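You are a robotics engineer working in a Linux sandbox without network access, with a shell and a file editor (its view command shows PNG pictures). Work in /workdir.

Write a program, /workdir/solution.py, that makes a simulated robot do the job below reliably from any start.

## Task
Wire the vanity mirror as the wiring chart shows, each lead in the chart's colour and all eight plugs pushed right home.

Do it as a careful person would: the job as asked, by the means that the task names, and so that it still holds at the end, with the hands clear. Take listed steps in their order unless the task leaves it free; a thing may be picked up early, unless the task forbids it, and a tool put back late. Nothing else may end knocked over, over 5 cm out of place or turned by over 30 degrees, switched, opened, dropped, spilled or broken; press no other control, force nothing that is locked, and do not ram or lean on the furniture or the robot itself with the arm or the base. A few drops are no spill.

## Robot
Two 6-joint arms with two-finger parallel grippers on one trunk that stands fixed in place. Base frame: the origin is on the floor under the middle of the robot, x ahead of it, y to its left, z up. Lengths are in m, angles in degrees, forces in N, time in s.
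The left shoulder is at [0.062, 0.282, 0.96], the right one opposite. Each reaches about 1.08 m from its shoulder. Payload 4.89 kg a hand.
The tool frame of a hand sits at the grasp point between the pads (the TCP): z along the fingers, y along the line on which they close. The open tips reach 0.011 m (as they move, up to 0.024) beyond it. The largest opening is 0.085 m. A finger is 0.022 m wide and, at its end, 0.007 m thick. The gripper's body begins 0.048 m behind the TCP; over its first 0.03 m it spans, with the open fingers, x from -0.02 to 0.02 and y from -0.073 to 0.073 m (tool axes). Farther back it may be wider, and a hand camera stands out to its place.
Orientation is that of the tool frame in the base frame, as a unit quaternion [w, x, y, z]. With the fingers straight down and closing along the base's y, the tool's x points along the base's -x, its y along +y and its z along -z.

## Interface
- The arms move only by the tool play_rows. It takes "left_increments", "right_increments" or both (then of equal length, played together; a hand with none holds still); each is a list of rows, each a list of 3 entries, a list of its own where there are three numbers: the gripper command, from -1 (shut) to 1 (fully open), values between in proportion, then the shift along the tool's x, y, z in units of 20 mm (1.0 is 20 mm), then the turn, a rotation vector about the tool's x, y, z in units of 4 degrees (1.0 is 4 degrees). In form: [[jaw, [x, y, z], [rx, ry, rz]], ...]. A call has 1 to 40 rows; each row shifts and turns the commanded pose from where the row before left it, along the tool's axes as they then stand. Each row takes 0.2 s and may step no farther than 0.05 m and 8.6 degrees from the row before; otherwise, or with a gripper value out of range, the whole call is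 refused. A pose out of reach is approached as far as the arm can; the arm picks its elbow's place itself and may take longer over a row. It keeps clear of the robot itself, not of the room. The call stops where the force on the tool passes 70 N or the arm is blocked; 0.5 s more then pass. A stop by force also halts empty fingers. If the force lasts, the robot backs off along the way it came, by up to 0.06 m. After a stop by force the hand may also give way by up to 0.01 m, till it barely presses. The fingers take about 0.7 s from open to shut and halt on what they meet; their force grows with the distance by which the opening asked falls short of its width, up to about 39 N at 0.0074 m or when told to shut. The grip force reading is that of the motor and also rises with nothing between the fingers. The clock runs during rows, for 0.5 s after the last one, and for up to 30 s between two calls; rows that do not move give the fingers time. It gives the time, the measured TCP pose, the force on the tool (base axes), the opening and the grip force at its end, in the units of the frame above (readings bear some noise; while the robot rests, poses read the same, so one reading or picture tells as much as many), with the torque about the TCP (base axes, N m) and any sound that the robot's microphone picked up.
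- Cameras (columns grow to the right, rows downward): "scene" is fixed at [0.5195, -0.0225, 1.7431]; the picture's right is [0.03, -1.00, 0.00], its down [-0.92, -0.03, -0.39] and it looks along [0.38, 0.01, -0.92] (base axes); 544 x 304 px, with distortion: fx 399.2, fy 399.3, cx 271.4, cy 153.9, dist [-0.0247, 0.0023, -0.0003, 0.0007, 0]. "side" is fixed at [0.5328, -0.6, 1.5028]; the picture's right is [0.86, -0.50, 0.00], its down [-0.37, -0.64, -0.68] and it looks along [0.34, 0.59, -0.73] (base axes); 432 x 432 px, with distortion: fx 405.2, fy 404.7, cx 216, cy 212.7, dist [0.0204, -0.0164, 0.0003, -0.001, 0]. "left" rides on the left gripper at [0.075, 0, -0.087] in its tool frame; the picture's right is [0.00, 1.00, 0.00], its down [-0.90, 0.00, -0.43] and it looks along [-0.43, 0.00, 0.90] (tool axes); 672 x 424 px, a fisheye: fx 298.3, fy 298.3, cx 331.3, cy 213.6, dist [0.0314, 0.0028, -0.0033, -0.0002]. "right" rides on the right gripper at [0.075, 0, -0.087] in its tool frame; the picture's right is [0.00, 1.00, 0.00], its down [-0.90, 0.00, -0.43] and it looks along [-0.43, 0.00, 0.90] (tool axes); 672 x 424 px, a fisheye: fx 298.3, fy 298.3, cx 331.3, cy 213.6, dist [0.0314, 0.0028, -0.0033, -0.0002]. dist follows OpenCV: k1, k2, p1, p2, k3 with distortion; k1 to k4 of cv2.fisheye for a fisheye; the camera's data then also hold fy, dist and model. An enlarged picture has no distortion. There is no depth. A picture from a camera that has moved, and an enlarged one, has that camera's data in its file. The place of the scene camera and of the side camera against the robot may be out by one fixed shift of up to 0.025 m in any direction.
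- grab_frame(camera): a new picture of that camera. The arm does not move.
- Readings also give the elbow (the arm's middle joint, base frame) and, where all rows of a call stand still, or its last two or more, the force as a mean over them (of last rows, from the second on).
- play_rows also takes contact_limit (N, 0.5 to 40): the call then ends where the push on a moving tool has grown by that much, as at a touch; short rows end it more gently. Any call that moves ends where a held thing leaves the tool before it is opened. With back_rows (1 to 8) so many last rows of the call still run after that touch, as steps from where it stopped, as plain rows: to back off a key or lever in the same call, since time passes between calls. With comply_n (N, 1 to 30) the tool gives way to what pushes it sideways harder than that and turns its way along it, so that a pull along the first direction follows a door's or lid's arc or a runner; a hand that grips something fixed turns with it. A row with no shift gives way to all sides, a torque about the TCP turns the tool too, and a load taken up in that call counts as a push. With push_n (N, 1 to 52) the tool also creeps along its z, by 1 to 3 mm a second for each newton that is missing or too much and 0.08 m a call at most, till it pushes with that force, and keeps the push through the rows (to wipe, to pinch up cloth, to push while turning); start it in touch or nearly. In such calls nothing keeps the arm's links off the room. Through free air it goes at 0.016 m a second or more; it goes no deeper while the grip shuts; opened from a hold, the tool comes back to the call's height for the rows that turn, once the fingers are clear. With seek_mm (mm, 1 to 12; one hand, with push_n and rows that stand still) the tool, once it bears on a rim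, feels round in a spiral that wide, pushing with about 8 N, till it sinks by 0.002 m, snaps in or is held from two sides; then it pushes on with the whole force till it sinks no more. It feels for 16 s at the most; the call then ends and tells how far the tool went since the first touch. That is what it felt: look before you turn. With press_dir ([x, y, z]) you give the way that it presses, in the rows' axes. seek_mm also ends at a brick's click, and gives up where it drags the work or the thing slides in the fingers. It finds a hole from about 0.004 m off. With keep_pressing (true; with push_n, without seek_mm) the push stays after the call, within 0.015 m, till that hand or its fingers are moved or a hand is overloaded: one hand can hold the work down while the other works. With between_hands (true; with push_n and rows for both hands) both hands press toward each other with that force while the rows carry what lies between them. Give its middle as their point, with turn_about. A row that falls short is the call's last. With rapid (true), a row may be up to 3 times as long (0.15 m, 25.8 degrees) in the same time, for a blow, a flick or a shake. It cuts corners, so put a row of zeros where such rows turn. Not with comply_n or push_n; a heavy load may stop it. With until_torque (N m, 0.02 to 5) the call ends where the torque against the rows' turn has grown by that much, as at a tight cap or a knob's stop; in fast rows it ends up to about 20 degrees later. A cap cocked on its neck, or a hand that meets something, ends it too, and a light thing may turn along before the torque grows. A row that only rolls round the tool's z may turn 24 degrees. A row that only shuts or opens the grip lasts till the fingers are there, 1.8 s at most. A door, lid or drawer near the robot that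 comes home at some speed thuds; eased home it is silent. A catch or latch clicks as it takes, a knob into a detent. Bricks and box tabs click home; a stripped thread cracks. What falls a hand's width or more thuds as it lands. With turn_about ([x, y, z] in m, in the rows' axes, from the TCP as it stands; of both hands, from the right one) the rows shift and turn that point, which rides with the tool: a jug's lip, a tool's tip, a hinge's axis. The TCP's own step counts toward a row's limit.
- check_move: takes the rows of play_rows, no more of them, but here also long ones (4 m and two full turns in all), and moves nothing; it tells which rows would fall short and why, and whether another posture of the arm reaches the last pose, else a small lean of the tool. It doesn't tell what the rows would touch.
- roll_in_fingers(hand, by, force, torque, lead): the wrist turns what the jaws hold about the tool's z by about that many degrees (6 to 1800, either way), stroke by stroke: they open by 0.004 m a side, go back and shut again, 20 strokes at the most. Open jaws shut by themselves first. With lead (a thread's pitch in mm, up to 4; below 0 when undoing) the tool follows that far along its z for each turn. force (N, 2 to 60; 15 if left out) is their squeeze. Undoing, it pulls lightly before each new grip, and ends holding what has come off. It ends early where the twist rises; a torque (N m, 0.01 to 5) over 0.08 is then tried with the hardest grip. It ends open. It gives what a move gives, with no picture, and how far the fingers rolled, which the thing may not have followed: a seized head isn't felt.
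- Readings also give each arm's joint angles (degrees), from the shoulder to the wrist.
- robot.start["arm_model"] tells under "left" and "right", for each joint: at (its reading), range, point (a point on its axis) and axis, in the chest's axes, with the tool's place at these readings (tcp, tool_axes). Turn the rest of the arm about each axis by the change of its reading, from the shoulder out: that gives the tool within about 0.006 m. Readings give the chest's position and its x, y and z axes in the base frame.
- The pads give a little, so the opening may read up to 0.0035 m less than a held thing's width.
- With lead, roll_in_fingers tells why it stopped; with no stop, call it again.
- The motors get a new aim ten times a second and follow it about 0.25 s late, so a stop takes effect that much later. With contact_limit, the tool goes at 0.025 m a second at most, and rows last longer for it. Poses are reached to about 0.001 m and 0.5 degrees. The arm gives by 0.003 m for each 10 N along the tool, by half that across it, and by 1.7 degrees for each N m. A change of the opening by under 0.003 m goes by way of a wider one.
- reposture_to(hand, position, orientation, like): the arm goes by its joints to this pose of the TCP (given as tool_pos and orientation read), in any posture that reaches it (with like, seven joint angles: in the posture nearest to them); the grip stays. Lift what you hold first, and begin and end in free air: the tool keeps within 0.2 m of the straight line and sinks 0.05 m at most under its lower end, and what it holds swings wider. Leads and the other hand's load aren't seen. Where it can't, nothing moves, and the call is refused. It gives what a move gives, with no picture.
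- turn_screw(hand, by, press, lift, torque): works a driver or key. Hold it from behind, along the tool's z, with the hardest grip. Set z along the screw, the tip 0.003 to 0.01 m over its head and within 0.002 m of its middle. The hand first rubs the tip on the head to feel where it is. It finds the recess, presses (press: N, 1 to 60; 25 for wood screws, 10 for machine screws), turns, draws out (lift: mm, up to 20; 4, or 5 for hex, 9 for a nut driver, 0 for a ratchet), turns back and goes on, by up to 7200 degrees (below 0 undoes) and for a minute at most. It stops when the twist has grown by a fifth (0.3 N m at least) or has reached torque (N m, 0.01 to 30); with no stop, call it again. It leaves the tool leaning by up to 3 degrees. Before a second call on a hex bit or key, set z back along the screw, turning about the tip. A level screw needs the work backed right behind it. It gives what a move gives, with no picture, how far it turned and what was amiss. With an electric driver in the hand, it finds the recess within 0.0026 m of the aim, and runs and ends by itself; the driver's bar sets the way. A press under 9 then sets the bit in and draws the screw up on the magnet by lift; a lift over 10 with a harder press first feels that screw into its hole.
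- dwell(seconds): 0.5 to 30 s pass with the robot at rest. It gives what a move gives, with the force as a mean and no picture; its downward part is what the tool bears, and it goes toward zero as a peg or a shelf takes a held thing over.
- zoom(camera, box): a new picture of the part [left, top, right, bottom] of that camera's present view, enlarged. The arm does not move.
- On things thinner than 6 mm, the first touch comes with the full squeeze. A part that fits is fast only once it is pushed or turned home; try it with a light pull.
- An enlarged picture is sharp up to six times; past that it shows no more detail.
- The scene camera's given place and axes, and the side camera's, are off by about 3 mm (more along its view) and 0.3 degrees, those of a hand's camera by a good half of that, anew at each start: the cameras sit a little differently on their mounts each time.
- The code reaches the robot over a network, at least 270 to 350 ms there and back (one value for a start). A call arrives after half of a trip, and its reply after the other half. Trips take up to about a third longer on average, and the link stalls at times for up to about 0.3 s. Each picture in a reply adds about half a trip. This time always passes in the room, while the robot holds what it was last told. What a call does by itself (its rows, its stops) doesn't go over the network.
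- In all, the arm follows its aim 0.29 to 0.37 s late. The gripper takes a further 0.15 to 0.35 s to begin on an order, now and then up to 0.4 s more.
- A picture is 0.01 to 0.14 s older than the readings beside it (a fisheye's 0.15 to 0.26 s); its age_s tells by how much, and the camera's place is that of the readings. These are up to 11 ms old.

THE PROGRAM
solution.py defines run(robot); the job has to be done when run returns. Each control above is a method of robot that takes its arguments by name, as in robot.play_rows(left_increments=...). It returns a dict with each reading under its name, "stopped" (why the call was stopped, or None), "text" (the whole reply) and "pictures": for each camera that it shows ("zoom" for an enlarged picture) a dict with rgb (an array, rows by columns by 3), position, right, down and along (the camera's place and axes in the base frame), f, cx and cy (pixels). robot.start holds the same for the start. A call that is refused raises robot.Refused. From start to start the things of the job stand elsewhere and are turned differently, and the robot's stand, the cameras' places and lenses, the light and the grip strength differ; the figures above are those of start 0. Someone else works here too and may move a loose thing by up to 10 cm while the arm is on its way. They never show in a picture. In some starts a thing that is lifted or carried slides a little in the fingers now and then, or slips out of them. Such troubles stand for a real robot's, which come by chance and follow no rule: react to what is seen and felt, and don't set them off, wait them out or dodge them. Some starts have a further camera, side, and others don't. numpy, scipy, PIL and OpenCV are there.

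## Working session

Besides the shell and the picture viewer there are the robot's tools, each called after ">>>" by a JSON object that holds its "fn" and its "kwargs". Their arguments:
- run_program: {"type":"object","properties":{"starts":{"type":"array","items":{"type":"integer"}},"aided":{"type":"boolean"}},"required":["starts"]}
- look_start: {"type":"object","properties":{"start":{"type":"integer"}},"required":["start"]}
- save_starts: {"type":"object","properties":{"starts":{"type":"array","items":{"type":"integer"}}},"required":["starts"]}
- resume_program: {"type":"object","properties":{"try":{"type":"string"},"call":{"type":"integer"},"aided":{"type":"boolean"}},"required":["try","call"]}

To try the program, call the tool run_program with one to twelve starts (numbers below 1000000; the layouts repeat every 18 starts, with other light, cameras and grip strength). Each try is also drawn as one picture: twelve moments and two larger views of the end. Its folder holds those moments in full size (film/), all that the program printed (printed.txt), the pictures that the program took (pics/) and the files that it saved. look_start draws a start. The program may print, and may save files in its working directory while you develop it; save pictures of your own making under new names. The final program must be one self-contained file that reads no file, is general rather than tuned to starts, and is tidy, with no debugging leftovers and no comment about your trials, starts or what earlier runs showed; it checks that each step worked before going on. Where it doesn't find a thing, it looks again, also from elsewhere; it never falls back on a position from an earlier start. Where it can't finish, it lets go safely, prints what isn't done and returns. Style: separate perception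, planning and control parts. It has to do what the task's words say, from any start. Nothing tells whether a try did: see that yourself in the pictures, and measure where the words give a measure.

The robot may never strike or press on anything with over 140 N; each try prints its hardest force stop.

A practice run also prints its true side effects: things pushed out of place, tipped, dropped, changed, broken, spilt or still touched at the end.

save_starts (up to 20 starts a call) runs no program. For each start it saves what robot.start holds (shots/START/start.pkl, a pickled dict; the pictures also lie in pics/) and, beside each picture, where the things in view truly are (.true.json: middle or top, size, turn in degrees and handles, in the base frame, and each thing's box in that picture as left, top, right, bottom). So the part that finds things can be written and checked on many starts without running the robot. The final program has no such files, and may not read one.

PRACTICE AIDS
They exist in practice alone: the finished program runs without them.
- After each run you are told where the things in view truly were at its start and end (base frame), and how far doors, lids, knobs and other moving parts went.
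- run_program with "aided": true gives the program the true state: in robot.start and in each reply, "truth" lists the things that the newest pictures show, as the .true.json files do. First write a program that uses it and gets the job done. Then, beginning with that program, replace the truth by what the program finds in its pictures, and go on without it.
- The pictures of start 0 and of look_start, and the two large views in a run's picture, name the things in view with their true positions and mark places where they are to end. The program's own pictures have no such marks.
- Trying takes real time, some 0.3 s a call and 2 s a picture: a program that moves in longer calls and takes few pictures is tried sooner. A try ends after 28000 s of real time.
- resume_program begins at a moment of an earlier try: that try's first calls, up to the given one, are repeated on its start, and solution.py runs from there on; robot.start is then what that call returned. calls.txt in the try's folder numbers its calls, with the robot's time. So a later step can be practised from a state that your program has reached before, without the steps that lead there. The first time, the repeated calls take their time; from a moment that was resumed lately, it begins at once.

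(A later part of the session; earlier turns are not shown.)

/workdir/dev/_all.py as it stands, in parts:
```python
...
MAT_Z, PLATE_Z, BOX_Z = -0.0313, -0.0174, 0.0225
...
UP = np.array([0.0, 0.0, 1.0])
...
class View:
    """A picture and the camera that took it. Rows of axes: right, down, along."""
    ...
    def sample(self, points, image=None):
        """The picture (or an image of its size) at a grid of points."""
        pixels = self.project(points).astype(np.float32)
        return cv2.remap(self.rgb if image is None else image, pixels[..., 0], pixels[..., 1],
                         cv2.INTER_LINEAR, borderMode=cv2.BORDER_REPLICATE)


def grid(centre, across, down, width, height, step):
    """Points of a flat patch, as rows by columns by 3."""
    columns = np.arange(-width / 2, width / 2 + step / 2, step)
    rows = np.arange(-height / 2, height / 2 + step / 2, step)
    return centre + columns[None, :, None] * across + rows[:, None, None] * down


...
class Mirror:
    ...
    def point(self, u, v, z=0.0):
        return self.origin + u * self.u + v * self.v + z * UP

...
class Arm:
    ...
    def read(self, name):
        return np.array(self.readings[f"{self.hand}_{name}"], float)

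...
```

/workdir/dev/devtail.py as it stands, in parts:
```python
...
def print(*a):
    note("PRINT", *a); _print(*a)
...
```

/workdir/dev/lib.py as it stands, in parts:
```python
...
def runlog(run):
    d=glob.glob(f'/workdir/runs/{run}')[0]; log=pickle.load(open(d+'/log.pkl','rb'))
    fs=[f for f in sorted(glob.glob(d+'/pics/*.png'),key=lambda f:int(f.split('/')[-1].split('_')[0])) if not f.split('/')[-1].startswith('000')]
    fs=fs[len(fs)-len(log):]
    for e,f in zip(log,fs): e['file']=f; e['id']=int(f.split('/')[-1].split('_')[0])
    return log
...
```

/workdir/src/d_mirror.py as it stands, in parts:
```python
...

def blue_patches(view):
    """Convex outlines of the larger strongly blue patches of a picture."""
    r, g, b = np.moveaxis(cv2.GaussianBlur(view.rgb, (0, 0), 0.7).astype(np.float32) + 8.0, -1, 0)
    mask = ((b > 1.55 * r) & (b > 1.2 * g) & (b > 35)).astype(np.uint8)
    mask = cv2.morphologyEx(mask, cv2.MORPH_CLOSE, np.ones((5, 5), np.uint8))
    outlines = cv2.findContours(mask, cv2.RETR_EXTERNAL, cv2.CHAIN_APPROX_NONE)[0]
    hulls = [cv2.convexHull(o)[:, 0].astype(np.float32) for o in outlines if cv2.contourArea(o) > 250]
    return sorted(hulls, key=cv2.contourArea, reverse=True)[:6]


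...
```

```bash
cd /workdir; cat src/e_plug.py src/f_plan.py
```

```text
# ----------------------------------------------------------------------------
# Perception: plugs
# ----------------------------------------------------------------------------

@dataclass
class Plug:
    colour: str
    centre: np.ndarray      # of the body
    axis: np.ndarray        # toward the pin
    score: float = 0.0

    @property
    def yaw(self):
        return yaw_of(self.axis)

    def overlaps(self, other):
        """Whether the two are too near, seen from above, to be different plugs."""
        offset = (self.centre - other.centre) * [1.0, 1.0, 0.0]
        return abs(offset @ other.axis) < 0.03 and np.linalg.norm(np.cross(offset, other.axis)) < 0.01

    def into_tool(self, pose):
        return Plug(self.colour, (self.centre - pose.p) @ pose.R, self.axis @ pose.R, self.score)

    def out_of_tool(self, pose):
        return Plug(self.colour, pose.p + pose.R @ self.centre, pose.R @ self.axis, self.score)


def likeness(tone, colour):
    """How much these tones look like a lead's colour, from 0 to 1."""
    light, green, warm = np.moveaxis(tone, -1, 0)
    if colour == "red":
        return ramp(warm, 0.42, 0.62) * ramp(green, -0.08, -0.16)
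    if colour == "black":
        return ramp(light, -0.5, -0.75) * ramp(green, 0.16, 0.09) * ramp(np.abs(warm), 0.35, 0.25)
    return ramp(light, -0.6, -0.35) * ramp(green, 0.15, 0.09) * ramp(warm, 0.3, 0.2) * ramp(warm, 0.025, 0.065)


class Ground:
    """One view unrolled over the mat and the mirror, seen from straight above."""
    STEP = 0.001

    def __init__(self, view, mirror, centre, size, height):
        points = grid(centre, mirror.u, mirror.v, size, size, self.STEP)
        points[..., 2] = mirror.surface(points) + height
        self.mirror, self.points = mirror, points
        self.seen = view.shows_past_fingers(points)
        self.tone = view.sample(points, view.toned(self.STEP * 0.4, centre))

    def likeness(self, colour):
        """Where the colour shows; the print on a white label does not count as white."""
        light = self.tone[..., 0]
        plain = ramp(cv2.dilate(light, np.ones((3, 3), np.uint8)) - light, 0.3, 0.15) if colour == "white" else 1.0
        return (likeness(self.tone, colour) * plain * self.seen).astype(np.float32)


class ColourView(View):
    """A view whose colours are read against a reference."""

    def __init__(self, view, reference):
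        self.__dict__.update(view.__dict__)
        self.tone, self.smoothed = tones(self.rgb, reference), {}

    def toned(self, blur, place):
        """The tones, smoothed over this length at that place."""
        pixels = max(0.5, round(4 * blur * self.focal[0] / max(self.local(place)[2], 0.08)) / 4)
        if pixels not in self.smoothed:
            self.smoothed[pixels] = cv2.GaussianBlur(self.tone, (0, 0), pixels)
        return self.smoothed[pixels]


def plug_template(yaw):
    """Weights that add up to 1 where a plug of the sought colour lies with this heading."""
    x, y = np.meshgrid(*[np.arange(-34, 35) * Ground.STEP] * 2)
    s = x * np.cos(np.radians(yaw)) + y * np.sin(np.radians(yaw))
    w = np.abs(y * np.cos(np.radians(yaw)) - x * np.sin(np.radians(yaw)))
    parts = [(0.75, (np.abs(s) < 0.011) & (w < 0.005)),
             (0.25, (s < -0.013) & (s > -0.030) & (w < 0.002)),
             (-0.6, (np.abs(s) < 0.012) & (w > 0.008) & (w < 0.012)),
             (-0.25, (s > 0.015) & (s < 0.028) & (w < 0.007) & ((w > 0.004) | (s > 0.024))),
             (-0.25, (s < -0.017) & (s > -0.028) & (w > 0.0055) & (w < 0.009))]
    return sum(weight * part / part.sum() for weight, part in parts).astype(np.float32)


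def spot_plugs(view, mirror, colour, centre, size, count=8):
    """What may be plugs of a colour in a square patch of one view."""
    ground = Ground(view, mirror, centre, size, BODY_RADIUS)
    image = ground.likeness(colour)
    yaws = np.arange(0, 360, 10)
    match = np.array([cv2.filter2D(image, -1, plug_template(yaw), borderType=cv2.BORDER_CONSTANT) for yaw in yaws])
    turns, rows, columns = np.nonzero(match > 0.3)
    if not len(turns):
        return []
    centres, axes = ground.points[rows, columns], np.array([heading(mirror.yaw + yaw) for yaw in yaws])[turns]
    scores = np.concatenate([plug_scores(view, colour, WHOLE_OUTLINE, centres[i:i + 2000], axes[i:i + 2000], 0.0011)
                             for i in range(0, len(turns), 2000)]) * (0.7 + 0.3 * match[turns, rows, columns])
    plugs = []
    while len(plugs) < count and scores.max() > 0.15:
        best = scores.argmax()
        plugs.append(fit_lying(view, Plug(colour, centres[best], axes[best]), 200))
        scores[np.linalg.norm((centres - centres[best])[:, :2], axis=1) < 0.012] = 0.0
    return plugs


def distinct(plugs):
    """The best fit for each place, the likeliest first."""
    kept = []
    for plug in sorted(plugs, key=lambda plug: -plug.score):
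        if not any(map(plug.overlaps, kept)):
            kept.append(plug)
    return kept


def fit_free(views, mirror, rough):
    """A free plug near a rough one, from two close views; the second has it in the middle.

    A fit that sinks into the ground has found flat print and loses its score.
    """
    fits = []
    for near in spot_plugs(views[1], mirror, rough.colour, rough.centre, 0.07, 4) + [fit_lying(views[1], rough)]:
        frame = np.column_stack([near.axis, np.cross(UP, near.axis), unit(near.centre - views[1].position)])
        plug = fit_plug(views, near, (0.002, 0.0012, 0.008, 4.0, 10.0), frame=frame)
        raised = plug.centre[2] - mirror.surface(plug.centre, -0.003) - BODY_RADIUS
        plug.score *= ramp(raised, -0.005, -0.002)
        if abs(raised) < 0.0014 and abs(rise_of(plug.axis)) < 7.0:
            plug = Plug(plug.colour, plug.centre - raised * UP, heading(plug.yaw, 0.3 * rise_of(plug.axis)), plug.score)
        fits.append(plug)
    return max(fits, key=lambda plug: plug.score - 2.0 * np.linalg.norm(plug.centre - rough.centre))


def fit_lying(view, guess, samples=300):
    """A plug fitted in one view at the height of a guess, whichever way it points."""
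    ways = [Plug(guess.colour, guess.centre, way * guess.axis) for way in (1, -1)]
    return max((fit_plug([view], plug, (0.003, 0.0015, 0.0, 6.0, 0.0), samples) for plug in ways), key=lambda plug: plug.score)


def both_sides(rows):
    """An outline from its one half. Columns: along, across, bulge of a rim, bulge of the round tip,
    normal (along, across), weight."""
    half = np.array(rows, float)
    return np.vstack([half, half * [1, -1, 1, 1, 1, -1, 1]])


def rim_rows(s, angles, weight):
    way, radius = np.sign(s), BODY_RADIUS - 0.0001
    return [(s, radius * np.sin(a), way * radius * np.cos(a), 0, way * np.cos(a), 0.5 * np.sin(a), weight)
            for a in np.radians(angles)]


def pin_rows(angles, weight):
    return [(PIN_END - PIN_RADIUS, PIN_RADIUS * np.sin(a), 0, PIN_RADIUS * np.cos(a), np.cos(a), np.sin(a), weight)
            for a in np.radians(angles)] + [(0.0175, PIN_RADIUS, 0, 0, 0, 1, 0.6)]


BODY_ROWS = ([(s, BODY_RADIUS - 0.0001, 0, 0, 0, 1, 1.0) for s in np.linspace(-0.010, 0.011, 7)]
             + [(s, np.interp(s, (SLEEVE_END, -BODY_HALF), SLEEVE_RADII[::-1]), 0, 0, -0.14, 0.99, 0.8)
                for s in (-0.021, -0.019, -0.017)]
             + [(-0.025, CABLE_RADIUS, 0, 0, 0, 1, 0.5)] + rim_rows(0.0003 - BODY_HALF, (50, 62), 1.3))
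WHOLE_OUTLINE = both_sides(BODY_ROWS + rim_rows(BODY_HALF, (35, 47, 62), 1.3) + pin_rows((12, 45, 90), 0.8))
SEATED_OUTLINE = both_sides(BODY_ROWS)
FRONT_OUTLINE = both_sides(rim_rows(BODY_HALF, range(4, 66, 8), 1.0) + pin_rows((10, 35, 60, 90), 0.6))
INSIDE = np.array([(s, w) for s in np.linspace(-0.009, 0.009, 7) for w in (-0.0038, 0, 0.0038)]
                  + [(-0.015, 0), (-0.018, 0), (-0.021, 0), (-0.025, 0), (-0.028, 0)])


def outline_scores(view, outline, centres, axes, reach):
    """For each pose of a plug, how well its outline lies on edges of the picture; and its direction across the view."""
    tone = view.toned(reach / 2, centres[0])
    s, w, rim, tip, normal_s, normal_w, weight = [column[None, :, None] for column in outline.T]
    centres, axes = centres[:, None], axes[:, None]
    sight = unit(centres + s * axes - view.position)
    slant = (sight * axes).sum(-1, keepdims=True)
    depth, along = unit(sight - slant * axes), unit(axes - slant * sight)
    across = np.cross(axes, depth)
    points = centres + s * axes + w * across - np.sign(slant) * rim * depth + tip * along
    normals = unit(normal_s * along + normal_w * across)
    step = view.sample(points + reach * normals, tone) - view.sample(points - reach * normals, tone)
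    contrast = np.linalg.norm(step * [1.0, 2.5, 2.0], axis=-1)
    return (contrast / (contrast + 0.25)) @ weight.ravel() / weight.sum(), across[:, :1]


def plug_scores(view, colour, outline, centres, axes, reach):
    """For each pose, how well the outline fits, with the plug's colour unbroken within it."""
    edges, across = outline_scores(view, outline, centres, axes, reach)
    points = centres[:, None] + INSIDE[:, :1] * axes[:, None] + INSIDE[:, 1:] * across
    within = likeness(view.sample(points, view.toned(0.0002, centres[0])), colour).mean(1)
    return edges * (0.2 + 0.8 * within ** 3)


def fit_held(view, guess, way):
    """The plug between the fingers, from its front and its pin; it may have slid this way or back."""
    sideways = unit(np.cross(UP, guess.axis))
    slides, asides = np.meshgrid(np.arange(-0.007, 0.007, 0.00015), np.arange(-0.0016, 0.0016, 0.00015))
    centres = guess.centre + slides.reshape(-1, 1) * way + asides.reshape(-1, 1) * sideways
    axes = np.broadcast_to(guess.axis, centres.shape)
    scores = np.mean([outline_scores(view, FRONT_OUTLINE, centres, axes, reach)[0] for reach in (0.00025, 0.0005)], 0)
    return Plug(guess.colour, centres[scores.argmax()], guess.axis, float(scores.max()))


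def fit_plug(views, guess, spread, samples=700, outline=WHOLE_OUTLINE, frame=None):
    """The plug pose that best fits the views, sought by narrowing random trials round a guess.

    spread: how far to seek along the three columns of frame (along the plug, across it and
    up unless given) and in yaw and rise.
    """
    side = unit(np.cross(UP, guess.axis))
    over = np.cross(guess.axis, side)
    frame = np.column_stack([guess.axis, side, over]) if frame is None else frame
    random = np.random.default_rng(0)
    mean, shape = np.zeros(5), np.eye(5)
    for reach in (0.0015, 0.0015, 0.001, 0.001, 0.0007, 0.0007, 0.0005, 0.0005, 0.0005):
        trials = mean + random.standard_normal((samples, 5)) @ shape.T
        trials[0] = mean
        moves = trials * spread
        centres = guess.centre + moves[:, :3] @ frame.T
        axes = unit(guess.axis + np.radians(moves[:, 3:4]) * side + np.radians(moves[:, 4:5]) * over)
        scores = np.mean([plug_scores(view, guess.colour, outline, centres, axes, reach) for view in views], 0)
        order = np.argsort(-scores)
        elite = trials[order[:samples // 12]]
        mean, shape = elite.mean(0), np.linalg.cholesky(1.5 * np.cov(elite.T) + 1e-4 * np.eye(5))
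    return Plug(guess.colour, centres[order[0]], axes[order[0]], float(scores[order[0]]))


# ----------------------------------------------------------------------------
# Planning
# ----------------------------------------------------------------------------

class Reach:
    """One arm's joints, to tell which poses it can take."""
    MARGIN = np.array([4.0, 4.0, 12.0, 4.0, 4.0, 2.0])      # the elbow must not go quite straight

    def __init__(self, start, hand):
        model, chest, frame = start["arm_model"][hand], np.array(start["chest position"]), np.array(start["chest axes"])
        joints = [i for i, axis in enumerate(model["axis"]) if any(axis)]
        self.at, self.range = np.array(model["at"])[joints], np.array(model["range"])[joints]
        self.points = chest + np.array(model["point"])[joints] @ frame
        self.axes = np.array(model["axis"])[joints] @ frame
        self.tcp, self.R = chest + model["tcp"] @ frame, (model["tool_axes"] @ frame).T
        self.side = SIDE_OF[hand]
        self.yaw = self.tool_yaw(self.R, self.at)

    def tool_yaw(self, R, angles):
        """The tool's yaw, counted on as far as the wrist has turned."""
        return near_angle(yaw_of(R[:, 1]) - 90.0, self.side * (angles[-1] - angles[0]))

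    def forward(self, angles):
        """The tool's place and axes, and how each joint moves them."""
        shift, turn, points, axes = np.zeros(3), np.eye(3), [], []
        for point, axis, angle in zip(self.points, self.axes, np.radians(angles - self.at)):
            points.append(shift + turn @ point)
            axes.append(turn @ axis)
            turn = turn @ cv2.Rodrigues(axis * angle)[0]
            shift = points[-1] - turn @ point
        tcp = shift + turn @ self.tcp
        return tcp, turn @ self.R, np.hstack([np.cross(axes, tcp - np.array(points)), axes]).T

    def allows(self, *poses):
        return all(self.solves(pose) for pose in poses)

    def solves(self, pose):
        angles, R = self.at.copy(), pose.R
        angles[-1] += self.side * (pose.yaw - self.yaw)
        for _ in range(25):
            tcp, now, jacobian = self.forward(angles)
            miss = np.concatenate([pose.p - tcp, cv2.Rodrigues(R @ now.T)[0].ravel()])
            if np.abs(miss).max() < 0.001:
                return bool(np.all((angles > self.range[:, 0] + self.MARGIN) & (angles < self.range[:, 1] - self.MARGIN)))
            step = np.degrees(np.linalg.solve(jacobian.T @ jacobian + 1e-4 * np.eye(6), jacobian.T @ miss))
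            angles += step * min(1.0, 25.0 / np.abs(step).max())
        return False


def view_pose(reach, target, yaw, pitch, distance, angle, aside=0.0):
    """A pose that has the target at this distance from the camera and this angle from the tool's z.

    The tool is turned and leant as little as it takes to be within reach; None if nothing helps.
    """
    seen = CAMERA_AT + distance * np.array([-np.sin(np.radians(angle)), 0.0, np.cos(np.radians(angle))]) + [0.0, aside, 0.0]
    for share, lean in itertools.product((1.0, 0.92, 0.8, 0.6, 0.3, 0.0), (0.0, 12.0, 24.0)):
        pose = pose_placing(seen, target, share * yaw, pitch + lean)
        if reach.allows(pose):
            return pose
    return None


@dataclass
class Grasp:
    pose: Pose
    opening: float      # on the way down
    plug: Plug

    def held(self, pose=None):
        """The plug in the tool frame, once fingers closing at this pose have squared it up."""
        plug = self.plug.into_tool(pose or self.pose)
        return Plug(plug.colour, plug.centre * [1.0, 0.0, 1.0], unit(plug.axis * [1.0, 0.0, 1.0]))


TIP_CLEARANCE = 0.001
CARRY_Z, DRAW_Z = 0.04, 0.085
LANE_U, DRAW_U, STANDOFF_U = -0.095, -0.045, -0.036


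def grasp_pose(plug, yaw, pitch, reverse=False):
    """The pose that has a plug deep in the pads, with its front standing clear of them."""
    c, s = np.cos(np.radians(pitch)), np.sin(np.radians(pitch))
    ahead = FINGER_HALF_WIDTH * c + FINGER_TIP * s - (0.013 if reverse else 0.009)
    below = FINGER_HALF_WIDTH * s + FINGER_TIP * c + TIP_CLEARANCE - BODY_RADIUS
    centre = np.array([ahead, 0.0, -below]) @ Pose(np.zeros(3), 0.0, pitch).R
    return pose_placing(centre, plug.centre, yaw, pitch + rise_of(plug.axis) * (-1 if reverse else 1))


def seated_grasp(plug):
    """A grasp on a plug that stands in a socket."""
    return Grasp(grasp_pose(plug, plug.yaw, 6.0).shifted(-0.002 * plug.axis), 0.021, plug)


def pose_holding(held, centre, yaw):
    """The pose, with this yaw, that has a held plug level at this place."""
    axis = Pose(np.zeros(3), 0.0, 0.0).R @ held.axis
    return pose_placing(held.centre, centre, yaw, -rise_of(axis * np.sign(axis[0])))


def finger_points(pose, opening):
    """Points under the fingertips and on their way as they close, and on the fingers' backs higher up."""
    rungs = [(y, FINGER_TIP) for y in np.linspace(BODY_RADIUS, opening / 2 + FINGER_THICKNESS, 5)]
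    rungs += [(opening / 2 + 0.014, FINGER_TIP - 0.012), (opening / 2 + 0.024, FINGER_TIP - 0.034)]
    points = [(x, way * y, z) for x in np.linspace(-1, 1, 5) * FINGER_HALF_WIDTH for way in (1, -1) for y, z in rungs]
    return pose.p + np.array(points) @ pose.R.T


class Planner:
    """Grasps and routes for the next plug of a lead, given the sockets that already hold one."""

    def __init__(self, reach, mirror, lead, home):
        self.reach, self.mirror, self.lead, self.home = reach, mirror, lead, home
        self.first = home.isdisjoint(lead.sockets)
        self.index = lead.outer if lead.inner in home else lead.inner
        self.inward = mirror.yaw - 90.0 * lead.side

    def lift_needed(self, points):
        """How far these points must rise to be clear of the mirror and the plugs in it."""
        height, local = self.mirror.surface(points, 0.001), self.mirror.local(points)
        for index in self.home:
            beside = (np.abs(local[:, 1] - SOCKET_V[index]) < BODY_RADIUS + 0.001) & (np.abs(local[:, 0] + 0.02) < 0.02)
            height[beside] = self.mirror.origin[2] + BODY_RADIUS
        return max(0.0, (height + 0.0008 - points[:, 2]).max())

    def grasps(self, plug, yaw, reverse=False):
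        """Grasps within reach, the best first. yaw is the tool's when it is square to the plug."""
        for pitch, askew in itertools.product((6.0, 15.0, 25.0), (0.0, 4.0, -4.0, 8.0, -8.0, 12.0, -12.0)):
            pose = grasp_pose(plug, yaw + askew, pitch, reverse)
            for opening in np.array([0.021, 0.017]) + 0.0004 * abs(askew):
                lift = self.lift_needed(finger_points(pose, opening))
                if lift < 0.003:
                    if self.reach.allows(pose, pose.shifted(0.07 * UP)):
                        yield Grasp(pose.shifted(lift * UP), opening, plug)
                    break

    def hangs(self, plug):
        """Whether the lead has to be lifted clear, since dragging it by this plug would double it back."""
        return self.first and plug.axis @ (self.mirror.u + self.lead.side * self.mirror.v) > 0.3

    def natural_yaw(self, plug):
        """A plug's heading, counted so that turning it toward its socket leaves no loop in the cable."""
        if self.hangs(plug):
            return plug.yaw
        return near_angle(plug.yaw, self.mirror.yaw + self.lead.side * (-110.0 if self.index == self.lead.inner else 70.0))

    def carrying(self, grasp, u, v, yaw, z=CARRY_Z):
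        return pose_holding(grasp.held(), self.mirror.point(u, v, z), yaw)

    def lift_off(self, grasp):
        """Straight up, and then out from beside or behind the boxes."""
        u, v, z = self.mirror.local(grasp.plug.centre)
        return [self.carrying(grasp, ahead, v, grasp.pose.yaw, max(CARRY_Z, z + 0.01)) for ahead in (u, min(u, LANE_U / 2))]

    def dragging(self, grasp):
        """Round the boxes' end, with the lead trailing."""
        route, side = self.lift_off(grasp), self.lead.side
        if side * self.mirror.local(grasp.plug.centre)[1] > PLATE_HALF_V:
            route.append(self.carrying(grasp, LANE_U, side * PLATE_HALF_V, self.inward))
        return route

    def hanging(self, grasp):
        """Up until the lead hangs free, over the place where its other plug is to touch down."""
        side, length = self.lead.side, self.lead.length
        return [self.lift_off(grasp)[0], self.carrying(grasp, DRAW_U, side * (length - 0.05), self.inward, length + 0.02)]

    def drawing_in(self, grasp):
        """Along the front of the boxes. A short lead goes on past its socket, which draws its other
        plug up onto the mirror, clear of the other lead; it keeps well back from the table's edge."""
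        side, length = self.lead.side, self.lead.length
        if length > 0.3:
            return [self.carrying(grasp, LANE_U, side * 0.06, self.inward, CARRY_Z + 0.02)]
        turns = (self.carrying(grasp, DRAW_U, side * v, self.inward, DRAW_Z) for v in np.arange(0.2 - length, 0.1, 0.02))
        return [*itertools.islice(filter(self.reach.allows, turns), 1),
                self.carrying(grasp, STANDOFF_U, SOCKET_V[self.index], self.mirror.yaw, DRAW_Z - 0.03)]

    def route(self, grasp):
        """From a grasp to above the socket's front; None if that is out of reach."""
        mirror = self.mirror
        if self.first:
            route = (self.hanging(grasp) if self.hangs(grasp.plug) else self.dragging(grasp)) + self.drawing_in(grasp)
        else:
            route = self.lift_off(grasp)
        route.append(self.carrying(grasp, STANDOFF_U, SOCKET_V[self.index], mirror.yaw))
        return route if self.reach.allows(*route, pose_holding(grasp.held(), mirror.socket(self.index), mirror.yaw)) else None

    def connection(self, plug):
        """A grasp and a route to the socket, or None."""
        plans = ((grasp, self.route(grasp)) for grasp in self.grasps(plug, self.natural_yaw(plug)))
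        return next((plan for plan in plans if plan[1]), None)

    def relaying(self, plug):
        """A grasp, either way round, and a route to where the plug will be easy to take; or None."""
        side = self.lead.side
        turn = self.mirror.yaw + side * (-95.0 if self.index == self.lead.inner else 45.0) - self.natural_yaw(plug)
        spot = 0.0 if self.lead.outer in self.home else 0.19 * side
        for share, reverse, laps in itertools.product((1.0, 0.7, 0.4), (False, True), (0, 1, -1)):
            yaw = near_angle(plug.yaw + 180.0 * reverse, 0.0) + 360.0 * laps
            if max(abs(yaw), abs(yaw + share * turn)) < 220.0:
                for grasp in self.grasps(plug, yaw, reverse):
                    route = [*self.lift_off(grasp), self.carrying(grasp, -0.045, spot, grasp.pose.yaw + share * turn)]
                    if self.reach.allows(*route):
                        return grasp, route
        return None
```

```bash
cd /workdir; cat src/g_control.py dev/devtail.py dev/faults.py; cat dev/t14.py dev/t13.py dev/lib.py dev/t15.py; ls; ls dev
```

```text
# ----------------------------------------------------------------------------
# Control
# ----------------------------------------------------------------------------

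class Setback(Exception):
    """A step did not work; the job lets go and looks again."""


class Arm:
    """One arm with its gripper and camera. Poses are in the frame in which the cameras' places are given."""
    STILL = [[0.0] * 3, [0.0] * 3]

    def __init__(self, robot, hand):
        self.robot, self.hand, self.side = robot, hand, SIDE_OF[hand]
        self.readings = robot.start
        self.reach = Reach(robot.start, hand)
        self.jaw, self.sounds = 1.0, ""
        self.lens = View(robot.start["pictures"][hand])
        self.lens_axes = self.lens.axes @ self.R
        self.bias = self.lens.position - self.read("tool_pos") - self.R @ CAMERA_AT

    def read(self, name):
        return np.array(self.readings[f"{self.hand}_{name}"], float)

    @property
    def R(self):
        return Rotation.from_quat(np.roll(self.read("orientation"), -1)).as_matrix()

    @property
    def pose(self):
        R = self.R
        yaw = self.reach.tool_yaw(R, self.read("joint angles"))
        return Pose(self.read("tool_pos") + self.bias, yaw, float(np.degrees(np.arctan2(R[:, 2] @ heading(yaw), -R[2, 2]))))

    @property
    def opening(self):
        return float(self.read("opening"))

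    def call(self, control, **arguments):
        try:
            return getattr(self.robot, control)(**arguments)
        except self.robot.Refused as refusal:
            raise Setback(f"{control} was refused: {refusal}") from refusal

    def play(self, steps, **options):
        rows = [[self.jaw, *step] for step in steps]
        self.readings = self.call("play_rows", **{f"{self.hand}_increments": rows}, **options)
        self.sounds += str(self.readings.get("heard", ""))
        return self.readings["stopped"]

    def move(self, *waypoints, step=0.04, turn=7.0, limit=None):
        """Go through the waypoints. Returns why the arm stopped short, or None."""
        poses = [self.pose]
        for goal in waypoints:
            last = poses[-1]
            count = max(np.linalg.norm(goal.p - last.p) / step, np.hypot(goal.yaw - last.yaw, goal.pitch - last.pitch) / turn)
            poses += [last.toward(goal, share) for share in np.linspace(0, 1, int(count) + 2)[1:]]
        for first in range(1, len(poses), 38):
            p, R, steps = self.pose.p, self.R, []
            for pose in poses[first:first + 38]:
                spin = Rotation.from_matrix(R.T @ pose.R).as_rotvec(degrees=True)
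                steps.append([((pose.p - p) @ R / 0.02).tolist(), (spin / 4.0).tolist()])
                p, R = pose.p, pose.R
            stopped = self.play(steps + [self.STILL] * 2, **({"contact_limit": limit} if limit else {}))
            if stopped:
                return stopped
        return None

    def go(self, *waypoints, **pace):
        """A move that is meant to touch nothing."""
        stopped = self.move(*waypoints, **pace)
        if stopped or np.linalg.norm(self.pose.p - waypoints[-1].p) > 0.015:
            raise Setback(f"the {self.hand} arm fell short: {stopped or 'out of reach'}")

    def settle(self, goal):
        """Take out what is left of the miss after a move."""
        for _ in range(3):
            if np.linalg.norm(self.pose.p - goal.p) > 0.0005:
                self.go(goal)

    def travel(self, goal, height):
        """Go to a pose, passing over everything that is lower than this height."""
        self.go(*[end.at_height(height) for end in (self.pose, goal) if end.p[2] < height], goal)

    def aim_fingers(self, opening):
        """Set the opening that the fingers take during the next move."""
        self.jaw = min(1.0, 2.0 * opening / FULL_OPENING - 1.0)

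    def set_fingers(self, opening):
        self.aim_fingers(opening)
        self.play([self.STILL] * 3)

    def picture(self):
        return View(self.call("grab_frame", camera=self.hand)["pictures"][self.hand])

    def zoom(self, target, half_width):
        """An enlarged, square picture round a point."""
        local = self.lens_axes @ ((target - self.pose.p) @ self.R - CAMERA_AT)
        half = max(56.0, self.lens.focal[0] * np.arctan(half_width / np.linalg.norm(local)))
        size = np.array(self.lens.rgb.shape[1::-1])
        centre = np.clip(self.lens.pixels(local), 16, size - 16)
        box = np.concatenate([np.maximum(centre - [half, half / 4], 0), np.minimum(centre + [half, half / 4], size)])
        return View(self.call("zoom", camera=self.hand, box=[int(edge) for edge in box])["pictures"]["zoom"])




# ---- dev only ----
import pickle, time, traceback
_S = {"t": 0, "n": 0, "log": [], "truth": None}
def note(*a):
    f = lambda x: (np.round(x * 1000, 1).tolist() if isinstance(x, np.ndarray) and np.abs(x).max() < 0.7 else np.round(x, 1).tolist()) if isinstance(x, np.ndarray) else (round(float(x), 4) if isinstance(x, (float, np.floating)) else x)
    with open("notes.txt", "a") as o: _print("[%d t%.0f]" % (_S["n"], _S["t"]), *[f(x) for x in a], file=o)
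_print = print
def print(*a):
    note("PRINT", *a); _print(*a)
class _Spy:
    def __init__(s, r): s._r = r; s.start = dict(r.start); s.Refused = r.Refused; s._resume()
    def _resume(s):
        if s.start.get("time_s", 0) > 0:
            note("RESUME", list(s.start), list(s.start.get("pictures", {})))
            s.start["pictures"] = {h: s.grab_frame(camera=h)["pictures"][h] for h in SIDE_OF}
    def __getattr__(s, name):
        def call(**k):
            r = getattr(s._r, name)(**k); _S["n"] += 1; _S["t"] = r.get("time_s", _S["t"])
            if r.get("truth"): _S["truth"] = r["truth"]
            if r.get("heard") and "snap" not in str(r["heard"]): note("HEARD", r["heard"])
            if r.get("pictures"):
                j = _S.get("job")
                _S["log"].append(dict(n=_S["n"], hand=k.get("camera"), truth=r.get("truth"), by=[f.name for f in traceback.extract_stack()[-6:-1]],
                    mirror=j and j.mirror and (j.mirror.origin, j.mirror.yaw), mounts=j and dict(j.mounts), refs=dict(j.references) if j else {},
                    pose=j.arms[k["camera"]].pose.__dict__ if j and k.get("camera") in j.arms else None, pic={a: b for a, b in list(r["pictures"].values())[0].items() if a != "rgb"}))
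            return r
        return call
_init = Job.__init__
def _init2(s, r): _init(s, r); _S["job"] = s
Job.__init__ = _init2
_run = run
def run(robot):
    t0 = time.time()
    try: _run(_Spy(robot))
    except Exception: print(traceback.format_exc()[-700:])
    note("END", time.time() - t0, time.process_time())
    pickle.dump(_S["log"], open("log.pkl", "wb"))


# ---- dev only: injected faults ----
_F = {"rng": None, "drops": 0, "skews": 0, "moved": 0}
_init3 = Job.__init__
def _init4(s, r):
    _init3(s, r); _F["rng"] = np.random.default_rng(int(abs(r.start["left_tool_pos"][0] * 1e4 + r.start["right_tool_pos"][1] * 1e7)) + int(r.start["pictures"]["left"]["rgb"].sum() % 1000))
Job.__init__ = _init4
_carry = Job.carry
def carry(s, arm, route):
    g = _F["rng"]
    if _F["drops"] < 4 and g.random() < 0.3:
        _F["drops"] += 1; k = int(g.integers(1, len(route)))
        _carry(s, arm, route[:k] + [route[k - 1].toward(route[k], g.random())])
        note("FAULT drop", s.mirror.local(arm.pose.p), arm.pose.yaw)
        arm.set_fingers(0.03); arm.play([arm.STILL] * 3); arm.set_fingers(0.0)
        route = route[k:]
    _carry(s, arm, route)
Job.carry = carry
_measure = Job.measure_plug
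def measure_plug(s, arm, rough, yaw):
    p = _measure(s, arm, rough, yaw); g = _F["rng"]
    if _F["skews"] < 3 and g.random() < 0.25:
        _F["skews"] += 1; d, r, z = g.uniform(-0.003, 0.003), g.uniform(-14, 14), g.uniform(0, 0.003)
        note("FAULT skew", d, r, z)
        p = Plug(p.colour, p.centre + d * p.axis + z * UP, heading(p.yaw, rise_of(p.axis) + r), p.score)
    return p
Job.measure_plug = measure_plug
_advance = Job.advance
def advance(s, lead, n):
    g = _F["rng"]
    if not _F["moved"] and g.random() < 0.08:
        _F["moved"] = 1; d = np.array([g.uniform(-0.02, 0.02), g.uniform(-0.07, 0.07), 0]); note("FAULT mirror", d)
        s.mirror = Mirror(s.mirror.origin + d, s.mirror.yaw + g.uniform(-3, 3))
    _advance(s, lead, n)
Job.advance = advance
from lib import *
import os
raw=lambda e: View(dict(e['pic'],rgb=cv2.imread(e['file'])[...,::-1].copy()))
for d in sorted(glob.glob('/workdir/runs/01[4689]*')):
    run=os.path.basename(d); log=runlog(run)
    true=Mirror(*[e for e in log if 'survey' in e['by']][0]['mirror'])
    es=[e for e in log if 'picture' in e['by']][:10]
    for a,b in zip(es[::2],es[1::2]):
        vs=[raw(a),raw(b)]; ms=find_switches(vs)
        if not ms: print(run,'none'); continue
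        t=time.time(); m=align_plate(vs,ms[0])
        print(run,a['n'],np.round(true.local(ms[0].origin)*1000),round(ms[0].yaw-true.yaw,1),'->',np.round(true.local(m.origin)*1000),round(m.yaw-true.yaw,1),round(time.time()-t,1))
from lib import *
run=sys.argv[1]; n0=int(sys.argv[2]); log=runlog(run)
true=Mirror(*[e for e in log if 'survey' in e['by']][0]['mirror'])
es=[e for e in log if e['n']>n0 and 'locate_mirror' in e['by']][:int(sys.argv[3])]
raw=lambda e: View(dict(e['pic'],rgb=cv2.imread(e['file'])[...,::-1].copy()))
i=0
while i<len(es):
    e=es[i]
    if 'picture' in e['by']:
        ms=find_switches([raw(e),raw(es[i+1])]); i+=2
        print('ROUGH',[(np.round(true.local(m.origin)*1000,1),round(m.yaw-true.yaw,2)) for m in ms]); rough=ms[0]; continue
    v=raw(e).corrected(e['mounts'][e['hand']]); i+=1
    f=lambda m,w:{k:(round((h[0][1]-SOCKET_V[k])*1000,1),round(h[0][2]*1000,1),round(h[0][3],2)) for k in range(8) if v.shows(m.socket(k)) for h in [find_holes(v,m,SOCKET_V[k],2*w+0.009,2*w+0.009)] if h}
    print(e['n'],e['hand'],'rough',f(rough,0.012),'| true',f(true,0.005))
import glob,pickle,sys,time
import numpy as np
np.set_printoptions(precision=4, suppress=True, linewidth=220)
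_src=''.join(open(f).read() for f in sorted(glob.glob('/workdir/src/*.py')))
open('/workdir/dev/_all.py','w').write(_src)
from _all import *
from cam import sheet
import cv2,json
def runlog(run):
    d=glob.glob(f'/workdir/runs/{run}')[0]; log=pickle.load(open(d+'/log.pkl','rb'))
    fs=[f for f in sorted(glob.glob(d+'/pics/*.png'),key=lambda f:int(f.split('/')[-1].split('_')[0])) if not f.split('/')[-1].startswith('000')]
    fs=fs[len(fs)-len(log):]
    for e,f in zip(log,fs): e['file']=f; e['id']=int(f.split('/')[-1].split('_')[0])
    return log
def eview(e):
    v=View(dict(e['pic'],rgb=cv2.imread(e['file'])[...,::-1].copy()))
    h=e['hand']
    return ColourView(v.corrected(e['mounts'][h]),e['refs'][h]) if h in e['refs'] else v
def draw(v,p,im=None,col=(0,255,255),OUTLINE=WHOLE_OUTLINE):
    im=v.rgb.copy() if im is None else im
    s,w,rim,tip=[c[:,None] for c in OUTLINE.T[:4]]
    sight=unit(p.centre+s*p.axis-v.position); sl=(sight@p.axis)[:,None]; depth,along=unit(sight-sl*p.axis),unit(p.axis-sl*sight); ac=np.cross(p.axis,depth)
    for q in v.project(p.centre+s*p.axis+w*ac-np.sign(sl)*rim*depth+tip*along): cv2.circle(im,(int(round(q[0])),int(round(q[1]))),1,col,-1)
    return im
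def crop(v,im,c,half,size=400):
    q=v.project(c); h=half*v.focal[0]/v.local(c)[2]; k=size/2/h
    return cv2.warpAffine(im,np.array([[k,0,size/2-k*q[0]],[0,k,size/2-k*q[1]]]),(size,size))
from lib import *
raw=lambda e: View(dict(e['pic'],rgb=cv2.imread(e['file'])[...,::-1].copy()))
ims=[]
for run in ('016_start21','018_start36'):
    for e in [e for e in runlog(run) if 'picture' in e['by']][:2]:
        v=raw(e); im=v.rgb.copy()
        for h in blue_patches(v): cv2.polylines(im,[h.astype(np.int32)],True,(255,255,0),1)
        ims.append(im)
sheet(ims,2,'m0.png')
dev
pics
runs
shots
solution.py
src
start0
_all.py
base.py
cal.pkl
cam.py
devtail.py
e1.py
e2.py
e3.py
e4.py
e5.py
e6.py
e7.py
faults.py
lib.py
m0.png
m2.png
mk.sh
mont.py
mont2.py
show.py
src_014
t1.py
t10.py
t11.py
t12.py
t13.py
t14.py
t15.py
t2.py
t2d.py
t3.py
t4.py
t5.py
t6.py
t7.py
t8.py
t9.py
v.py
```

```bash
cd /workdir/dev; cat > t16.py <<'E'
from lib import *
import os
raw=lambda e: View(dict(e['pic'],rgb=cv2.imread(e['file'])[...,::-1].copy()))
for d in sorted(glob.glob('/workdir/runs/01[4689]*')):
    run=os.path.basename(d)
    if not os.path.exists(d+'/log.pkl'): continue
    log=runlog(run)
    true=Mirror(*[e for e in log if 'survey' in e['by']][0]['mirror'])
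    es=[e for e in log if 'picture' in e['by']][:2]
    out=[]
    for e in es:
        v=raw(e)
        front=grid(true.point(0,0,0.011),true.v,UP,0.12,0.008,0.004)
        top=grid(true.point(0.008,0,BOX_Z),true.v,true.u,0.12,0.006,0.003)
        plate=grid(true.point(-0.06,0,PLATE_Z),true.v,true.u,0.3,0.04,0.004)
        f=lambda P:(lambda c:(c.astype(int).tolist(),round(float((c[2]+8)/(c[0]+8)),2),round(float((c[2]+8)/(c[1]+8)),2)))(np.median(v.sample(P).reshape(-1,3),0))
        out.append((f(front),f(top),f(plate)))
    print(run,*out[0]);print('           ',*out[1])
E
python t16.py
```

```text
014_start1 ([69, 77, 103], 1.44, 1.31) ([131, 166, 225], 1.68, 1.34) ([199, 194, 205], 1.03, 1.05)
            ([72, 82, 114], 1.52, 1.36) ([145, 187, 248], 1.67, 1.31) ([230, 228, 244], 1.06, 1.07)
014_start10 ([68, 79, 108], 1.53, 1.33) ([77, 120, 190], 2.33, 1.55) ([169, 175, 191], 1.12, 1.09)
            ([52, 66, 97], 1.75, 1.42) ([107, 145, 202], 1.83, 1.37) ([172, 176, 193], 1.12, 1.09)
014_start2 ([60, 73, 106], 1.68, 1.41) ([118, 157, 217], 1.79, 1.36) ([188, 190, 207], 1.09, 1.09)
            ([72, 83, 121], 1.61, 1.42) ([124, 167, 233], 1.83, 1.38) ([202, 199, 215], 1.06, 1.08)
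014_start4 ([74, 89, 125], 1.62, 1.37) ([144, 197, 251], 1.7, 1.26) ([246, 247, 254], 1.03, 1.03)
            ([68, 86, 126], 1.76, 1.43) ([120, 184, 250], 2.02, 1.34) ([238, 250, 255], 1.07, 1.02)
016_start21 ([79, 83, 106], 1.31, 1.25) ([93, 144, 217], 2.23, 1.48) ([233, 219, 219], 0.94, 1.0)
            ([50, 57, 79], 1.5, 1.34) ([108, 142, 192], 1.72, 1.33) ([173, 168, 173], 1.0, 1.03)
016_start23 ([73, 79, 112], 1.48, 1.38) ([101, 147, 222], 2.11, 1.48) ([230, 215, 226], 0.98, 1.05)
            ([63, 77, 117], 1.76, 1.47) ([127, 180, 254], 1.94, 1.39) ([213, 218, 243], 1.14, 1.11)
016_start24 ([75, 91, 128], 1.64, 1.37) ([136, 181, 242], 1.74, 1.32) ([219, 219, 230], 1.05, 1.05)
            ([63, 80, 122], 1.83, 1.48) ([128, 173, 239], 1.82, 1.36) ([219, 220, 233], 1.06, 1.06)
016_start25 ([66, 76, 101], 1.47, 1.3) ([116, 167, 227], 1.9, 1.34) ([209, 206, 214], 1.02, 1.04)
            ([73, 82, 112], 1.48, 1.33) ([139, 181, 239], 1.68, 1.31) ([223, 220, 229], 1.03, 1.04)
016_start26 ([55, 65, 92], 1.59, 1.37) ([93, 135, 191], 1.97, 1.39) ([173, 174, 187], 1.08, 1.07)
            ([58, 69, 97], 1.59, 1.36) ([116, 154, 214], 1.79, 1.37) ([176, 180, 192], 1.09, 1.06)
016_start27 ([66, 80, 124], 1.78, 1.5) ([82, 136, 227], 2.61, 1.63) ([200, 205, 232], 1.15, 1.13)
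            ([58, 78, 121], 1.95, 1.5) ([115, 166, 235], 1.98, 1.4) ([177, 194, 222], 1.24, 1.14)
016_start29 ([52, 63, 91], 1.65, 1.39) ([93, 125, 176], 1.82, 1.38) ([147, 148, 159], 1.08, 1.07)
            ([73, 92, 135], 1.77, 1.43) ([126, 178, 248], 1.91, 1.38) ([206, 215, 236], 1.14, 1.09)
016_start30 ([64, 77, 108], 1.61, 1.36) ([91, 138, 210], 2.2, 1.49) ([176, 183, 199], 1.12, 1.08)
            ([68, 84, 120], 1.68, 1.39) ([136, 180, 244], 1.75, 1.34) ([209, 214, 231], 1.1, 1.08)
016_start31 ([54, 61, 81], 1.44, 1.29) ([88, 125, 177], 1.93, 1.39) ([167, 165, 168], 1.01, 1.02)
            ([62, 70, 92], 1.43, 1.28) ([126, 158, 209], 1.62, 1.31) ([191, 186, 190], 0.99, 1.02)
016_start32 ([61, 72, 98], 1.54, 1.32) ([105, 140, 197], 1.81, 1.39) ([170, 169, 179], 1.05, 1.06)
            ([52, 70, 107], 1.92, 1.47) ([100, 143, 202], 1.94, 1.39) ([160, 170, 185], 1.15, 1.08)
016_start33 ([49, 61, 92], 1.75, 1.45) ([104, 145, 207], 1.92, 1.41) ([176, 177, 190], 1.08, 1.07)
            ([59, 71, 102], 1.64, 1.39) ([135, 174, 230], 1.66, 1.31) ([201, 198, 207], 1.03, 1.04)
016_start35 ([69, 77, 104], 1.45, 1.32) ([125, 159, 213], 1.66, 1.32) ([186, 182, 193], 1.04, 1.06)
            ([56, 69, 98], 1.66, 1.38) ([110, 150, 208], 1.83, 1.37) ([175, 179, 192], 1.09, 1.07)
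018_start36 ([78, 89, 127], 1.57, 1.39) ([117, 174, 246], 2.03, 1.4) ([247, 246, 254], 1.03, 1.03)
            ([81, 88, 123], 1.47, 1.36) ([166, 202, 245], 1.45, 1.2) ([247, 238, 240], 0.97, 1.01)
018_start52 ([69, 81, 116], 1.61, 1.39) ([122, 175, 238], 1.89, 1.34) ([217, 223, 241], 1.11, 1.08)
            ([85, 91, 120], 1.38, 1.29) ([145, 189, 243], 1.64, 1.27) ([238, 225, 235], 0.99, 1.04)
019_start38 ([57, 70, 104], 1.72, 1.44) ([88, 134, 206], 2.23, 1.51) ([187, 190, 207], 1.1, 1.09)
            ([70, 89, 131], 1.78, 1.43) ([120, 172, 245], 1.98, 1.41) ([192, 205, 229], 1.19, 1.11)
019_start40 ([55, 65, 90], 1.56, 1.34) ([87, 128, 188], 2.06, 1.44) ([198, 193, 196], 0.99, 1.01)
            ([60, 76, 106], 1.68, 1.36) ([144, 189, 241], 1.64, 1.26) ([209, 213, 216], 1.03, 1.01)
019_start45 ([79, 100, 140], 1.7, 1.37) ([137, 187, 251], 1.79, 1.33) ([219, 228, 244], 1.11, 1.07)
            ([63, 71, 95], 1.45, 1.3) ([132, 171, 220], 1.63, 1.27) ([198, 195, 203], 1.02, 1.04)
019_start46 ([101, 117, 160], 1.54, 1.34) ([141, 198, 250], 1.73, 1.25) ([238, 245, 255], 1.07, 1.04)
            ([61, 76, 115], 1.78, 1.46) ([123, 165, 231], 1.82, 1.38) ([213, 213, 228], 1.07, 1.07)
019_start51 ([52, 65, 93], 1.68, 1.38) ([107, 151, 209], 1.89, 1.36) ([179, 179, 186], 1.04, 1.04)
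            ([64, 80, 114], 1.69, 1.39) ([133, 178, 242], 1.77, 1.34) ([209, 211, 219], 1.05, 1.04)
019_start53 ([66, 79, 110], 1.59, 1.36) ([112, 150, 204], 1.77, 1.34) ([175, 176, 191], 1.09, 1.08)
            ([61, 76, 117], 1.81, 1.49) ([116, 161, 227], 1.9, 1.39) ([183, 186, 210], 1.14, 1.12)
```

```bash
cd /workdir; python - <<'E'
p='src/d_mirror.py'; s=open(p).read()
old=s[s.index('def blue_patches'):s.index('    mask = cv2.morphologyEx')]
new='''def blue_patches(view):
    """Convex outlines of the larger patches of a picture that are blue against its whitest parts."""
    rgb = cv2.GaussianBlur(view.rgb, (0, 0), 0.7).astype(np.float32) + 8.0
    white = np.median(rgb[rgb.min(-1) >= np.percentile(rgb.min(-1), 90)], 0)
    r, g, b = np.moveaxis(rgb / white, -1, 0)
    mask = ((b > 1.3 * r) & (b > 1.12 * g) & (b > 0.16)).astype(np.uint8)
'''
s=s.replace(old,new); open(p,'w').write(s)
E
cd dev; python t14.py; python t15.py
```

```text
014_start1 3 [-3. -3. -2.] 1.4 -> [-1. -1. -2.] 0.0 0.4
014_start10 3 [-4. -3.  2.] 2.4 -> [-2.  1.  2.] -0.3 0.4
014_start2 3 [-2. -1. -3.] 0.8 -> [-2. -1. -3.] 0.1 0.3
014_start4 3 [-3. -4.  1.] 3.6 -> [-1. -2.  1.] -0.1 0.4
016_start21 3 [-3. -1.  2.] 2.9 -> [-3.  1.  2.] -0.1 0.4
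016_start21 7 [-4.  3.  1.] -3.9 -> [-2. -1.  1.] -0.2 0.4
016_start23 3 [-3. -0. -0.] 4.9 -> [-1.  2. -0.] 0.3 0.3
016_start24 3 [-4. -3. -0.] 5.0 -> [-2. -1. -0.] -0.0 0.4
016_start25 3 [-3.  3.  2.] -2.8 -> [-3.  1.  2.] 0.5 0.4
016_start26 3 [-4. -2.  3.] -0.7 -> [-4. -2.  3.] 0.0 0.4
016_start27 3 [-3. -1. -2.] 2.5 -> [-1.  1. -2.] 0.3 0.4
016_start29 3 [-7. -2. -1.] 2.5 -> [-5. -2. -1.] 0.5 0.4
016_start30 3 [-1. -2. -4.] 3.8 -> [ 1.  2. -4.] 0.1 0.4
016_start31 3 [-6. -1.  4.] 2.9 -> [-4.  5.  4.] 0.2 0.4
016_start32 3 [-5.  0. -0.] 2.5 -> [-5.  4. -0.] -0.1 0.4
016_start33 3 [-6. -2.  3.] 4.3 -> [-4.  4.  3.] -0.0 0.4
016_start35 3 [-6.  0.  3.] 1.4 -> [-4.  4.  3.] -0.3 0.4
018_start36 3 [-1. -5.  3.] 1.7 -> [-3. -1.  3.] -0.3 0.5
018_start36 7 [-2.  1.  1.] -5.2 -> [-2. -3.  1.] -0.2 0.4
018_start52 3 [-2. -2. -1.] 2.6 -> [-2. -2. -1.] 0.3 0.4
019_start38 3 [-2. -3.  0.] 2.4 -> [ 2. -1.  0.] 0.1 0.4
019_start38 82 [-2. -3.  1.] 1.8 -> [ 2. -1.  1.] 0.1 0.4
019_start40 3 [ 0. -4. -0.] 0.9 -> [ 0. -2. -0.] 0.2 0.3
019_start40 396 [ 1. -3. -1.] 0.6 -> [ 1. -1. -1.] 0.2 0.4
019_start40 427 [ 2.  0. -3.] -3.2 -> [ 2. -4. -3.] 0.1 0.4
019_start40 458 [-1. -8.  1.] 3.6 -> [ 1. -2.  1.] 0.6 0.4
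019_start40 489 [ 1. -4. -3.] 2.8 -> [ 3. -4. -3.] 0.7 0.4
019_start45 3 [-5.  1.  0.] 2.1 -> [-1.  1.  0.] -0.2 0.4
019_start46 3 [-3. -5.  1.] 2.3 -> [-2.  1.  1.] -0.0 0.4
019_start46 272 [-3. -5.  0.] 2.0 -> [-1.  1.  0.] -0.3 0.4
019_start51 3 [-10.  -6.   4.] 2.9 -> [-10.  -2.   4.] -1.1 0.4
019_start51 133 [-11.  -7.   5.] 3.1 -> [-8. -3.  5.] -0.7 0.4
019_start53 3 [-5. -2.  1.] 1.6 -> [-5. -2.  1.] 0.0 0.4
```

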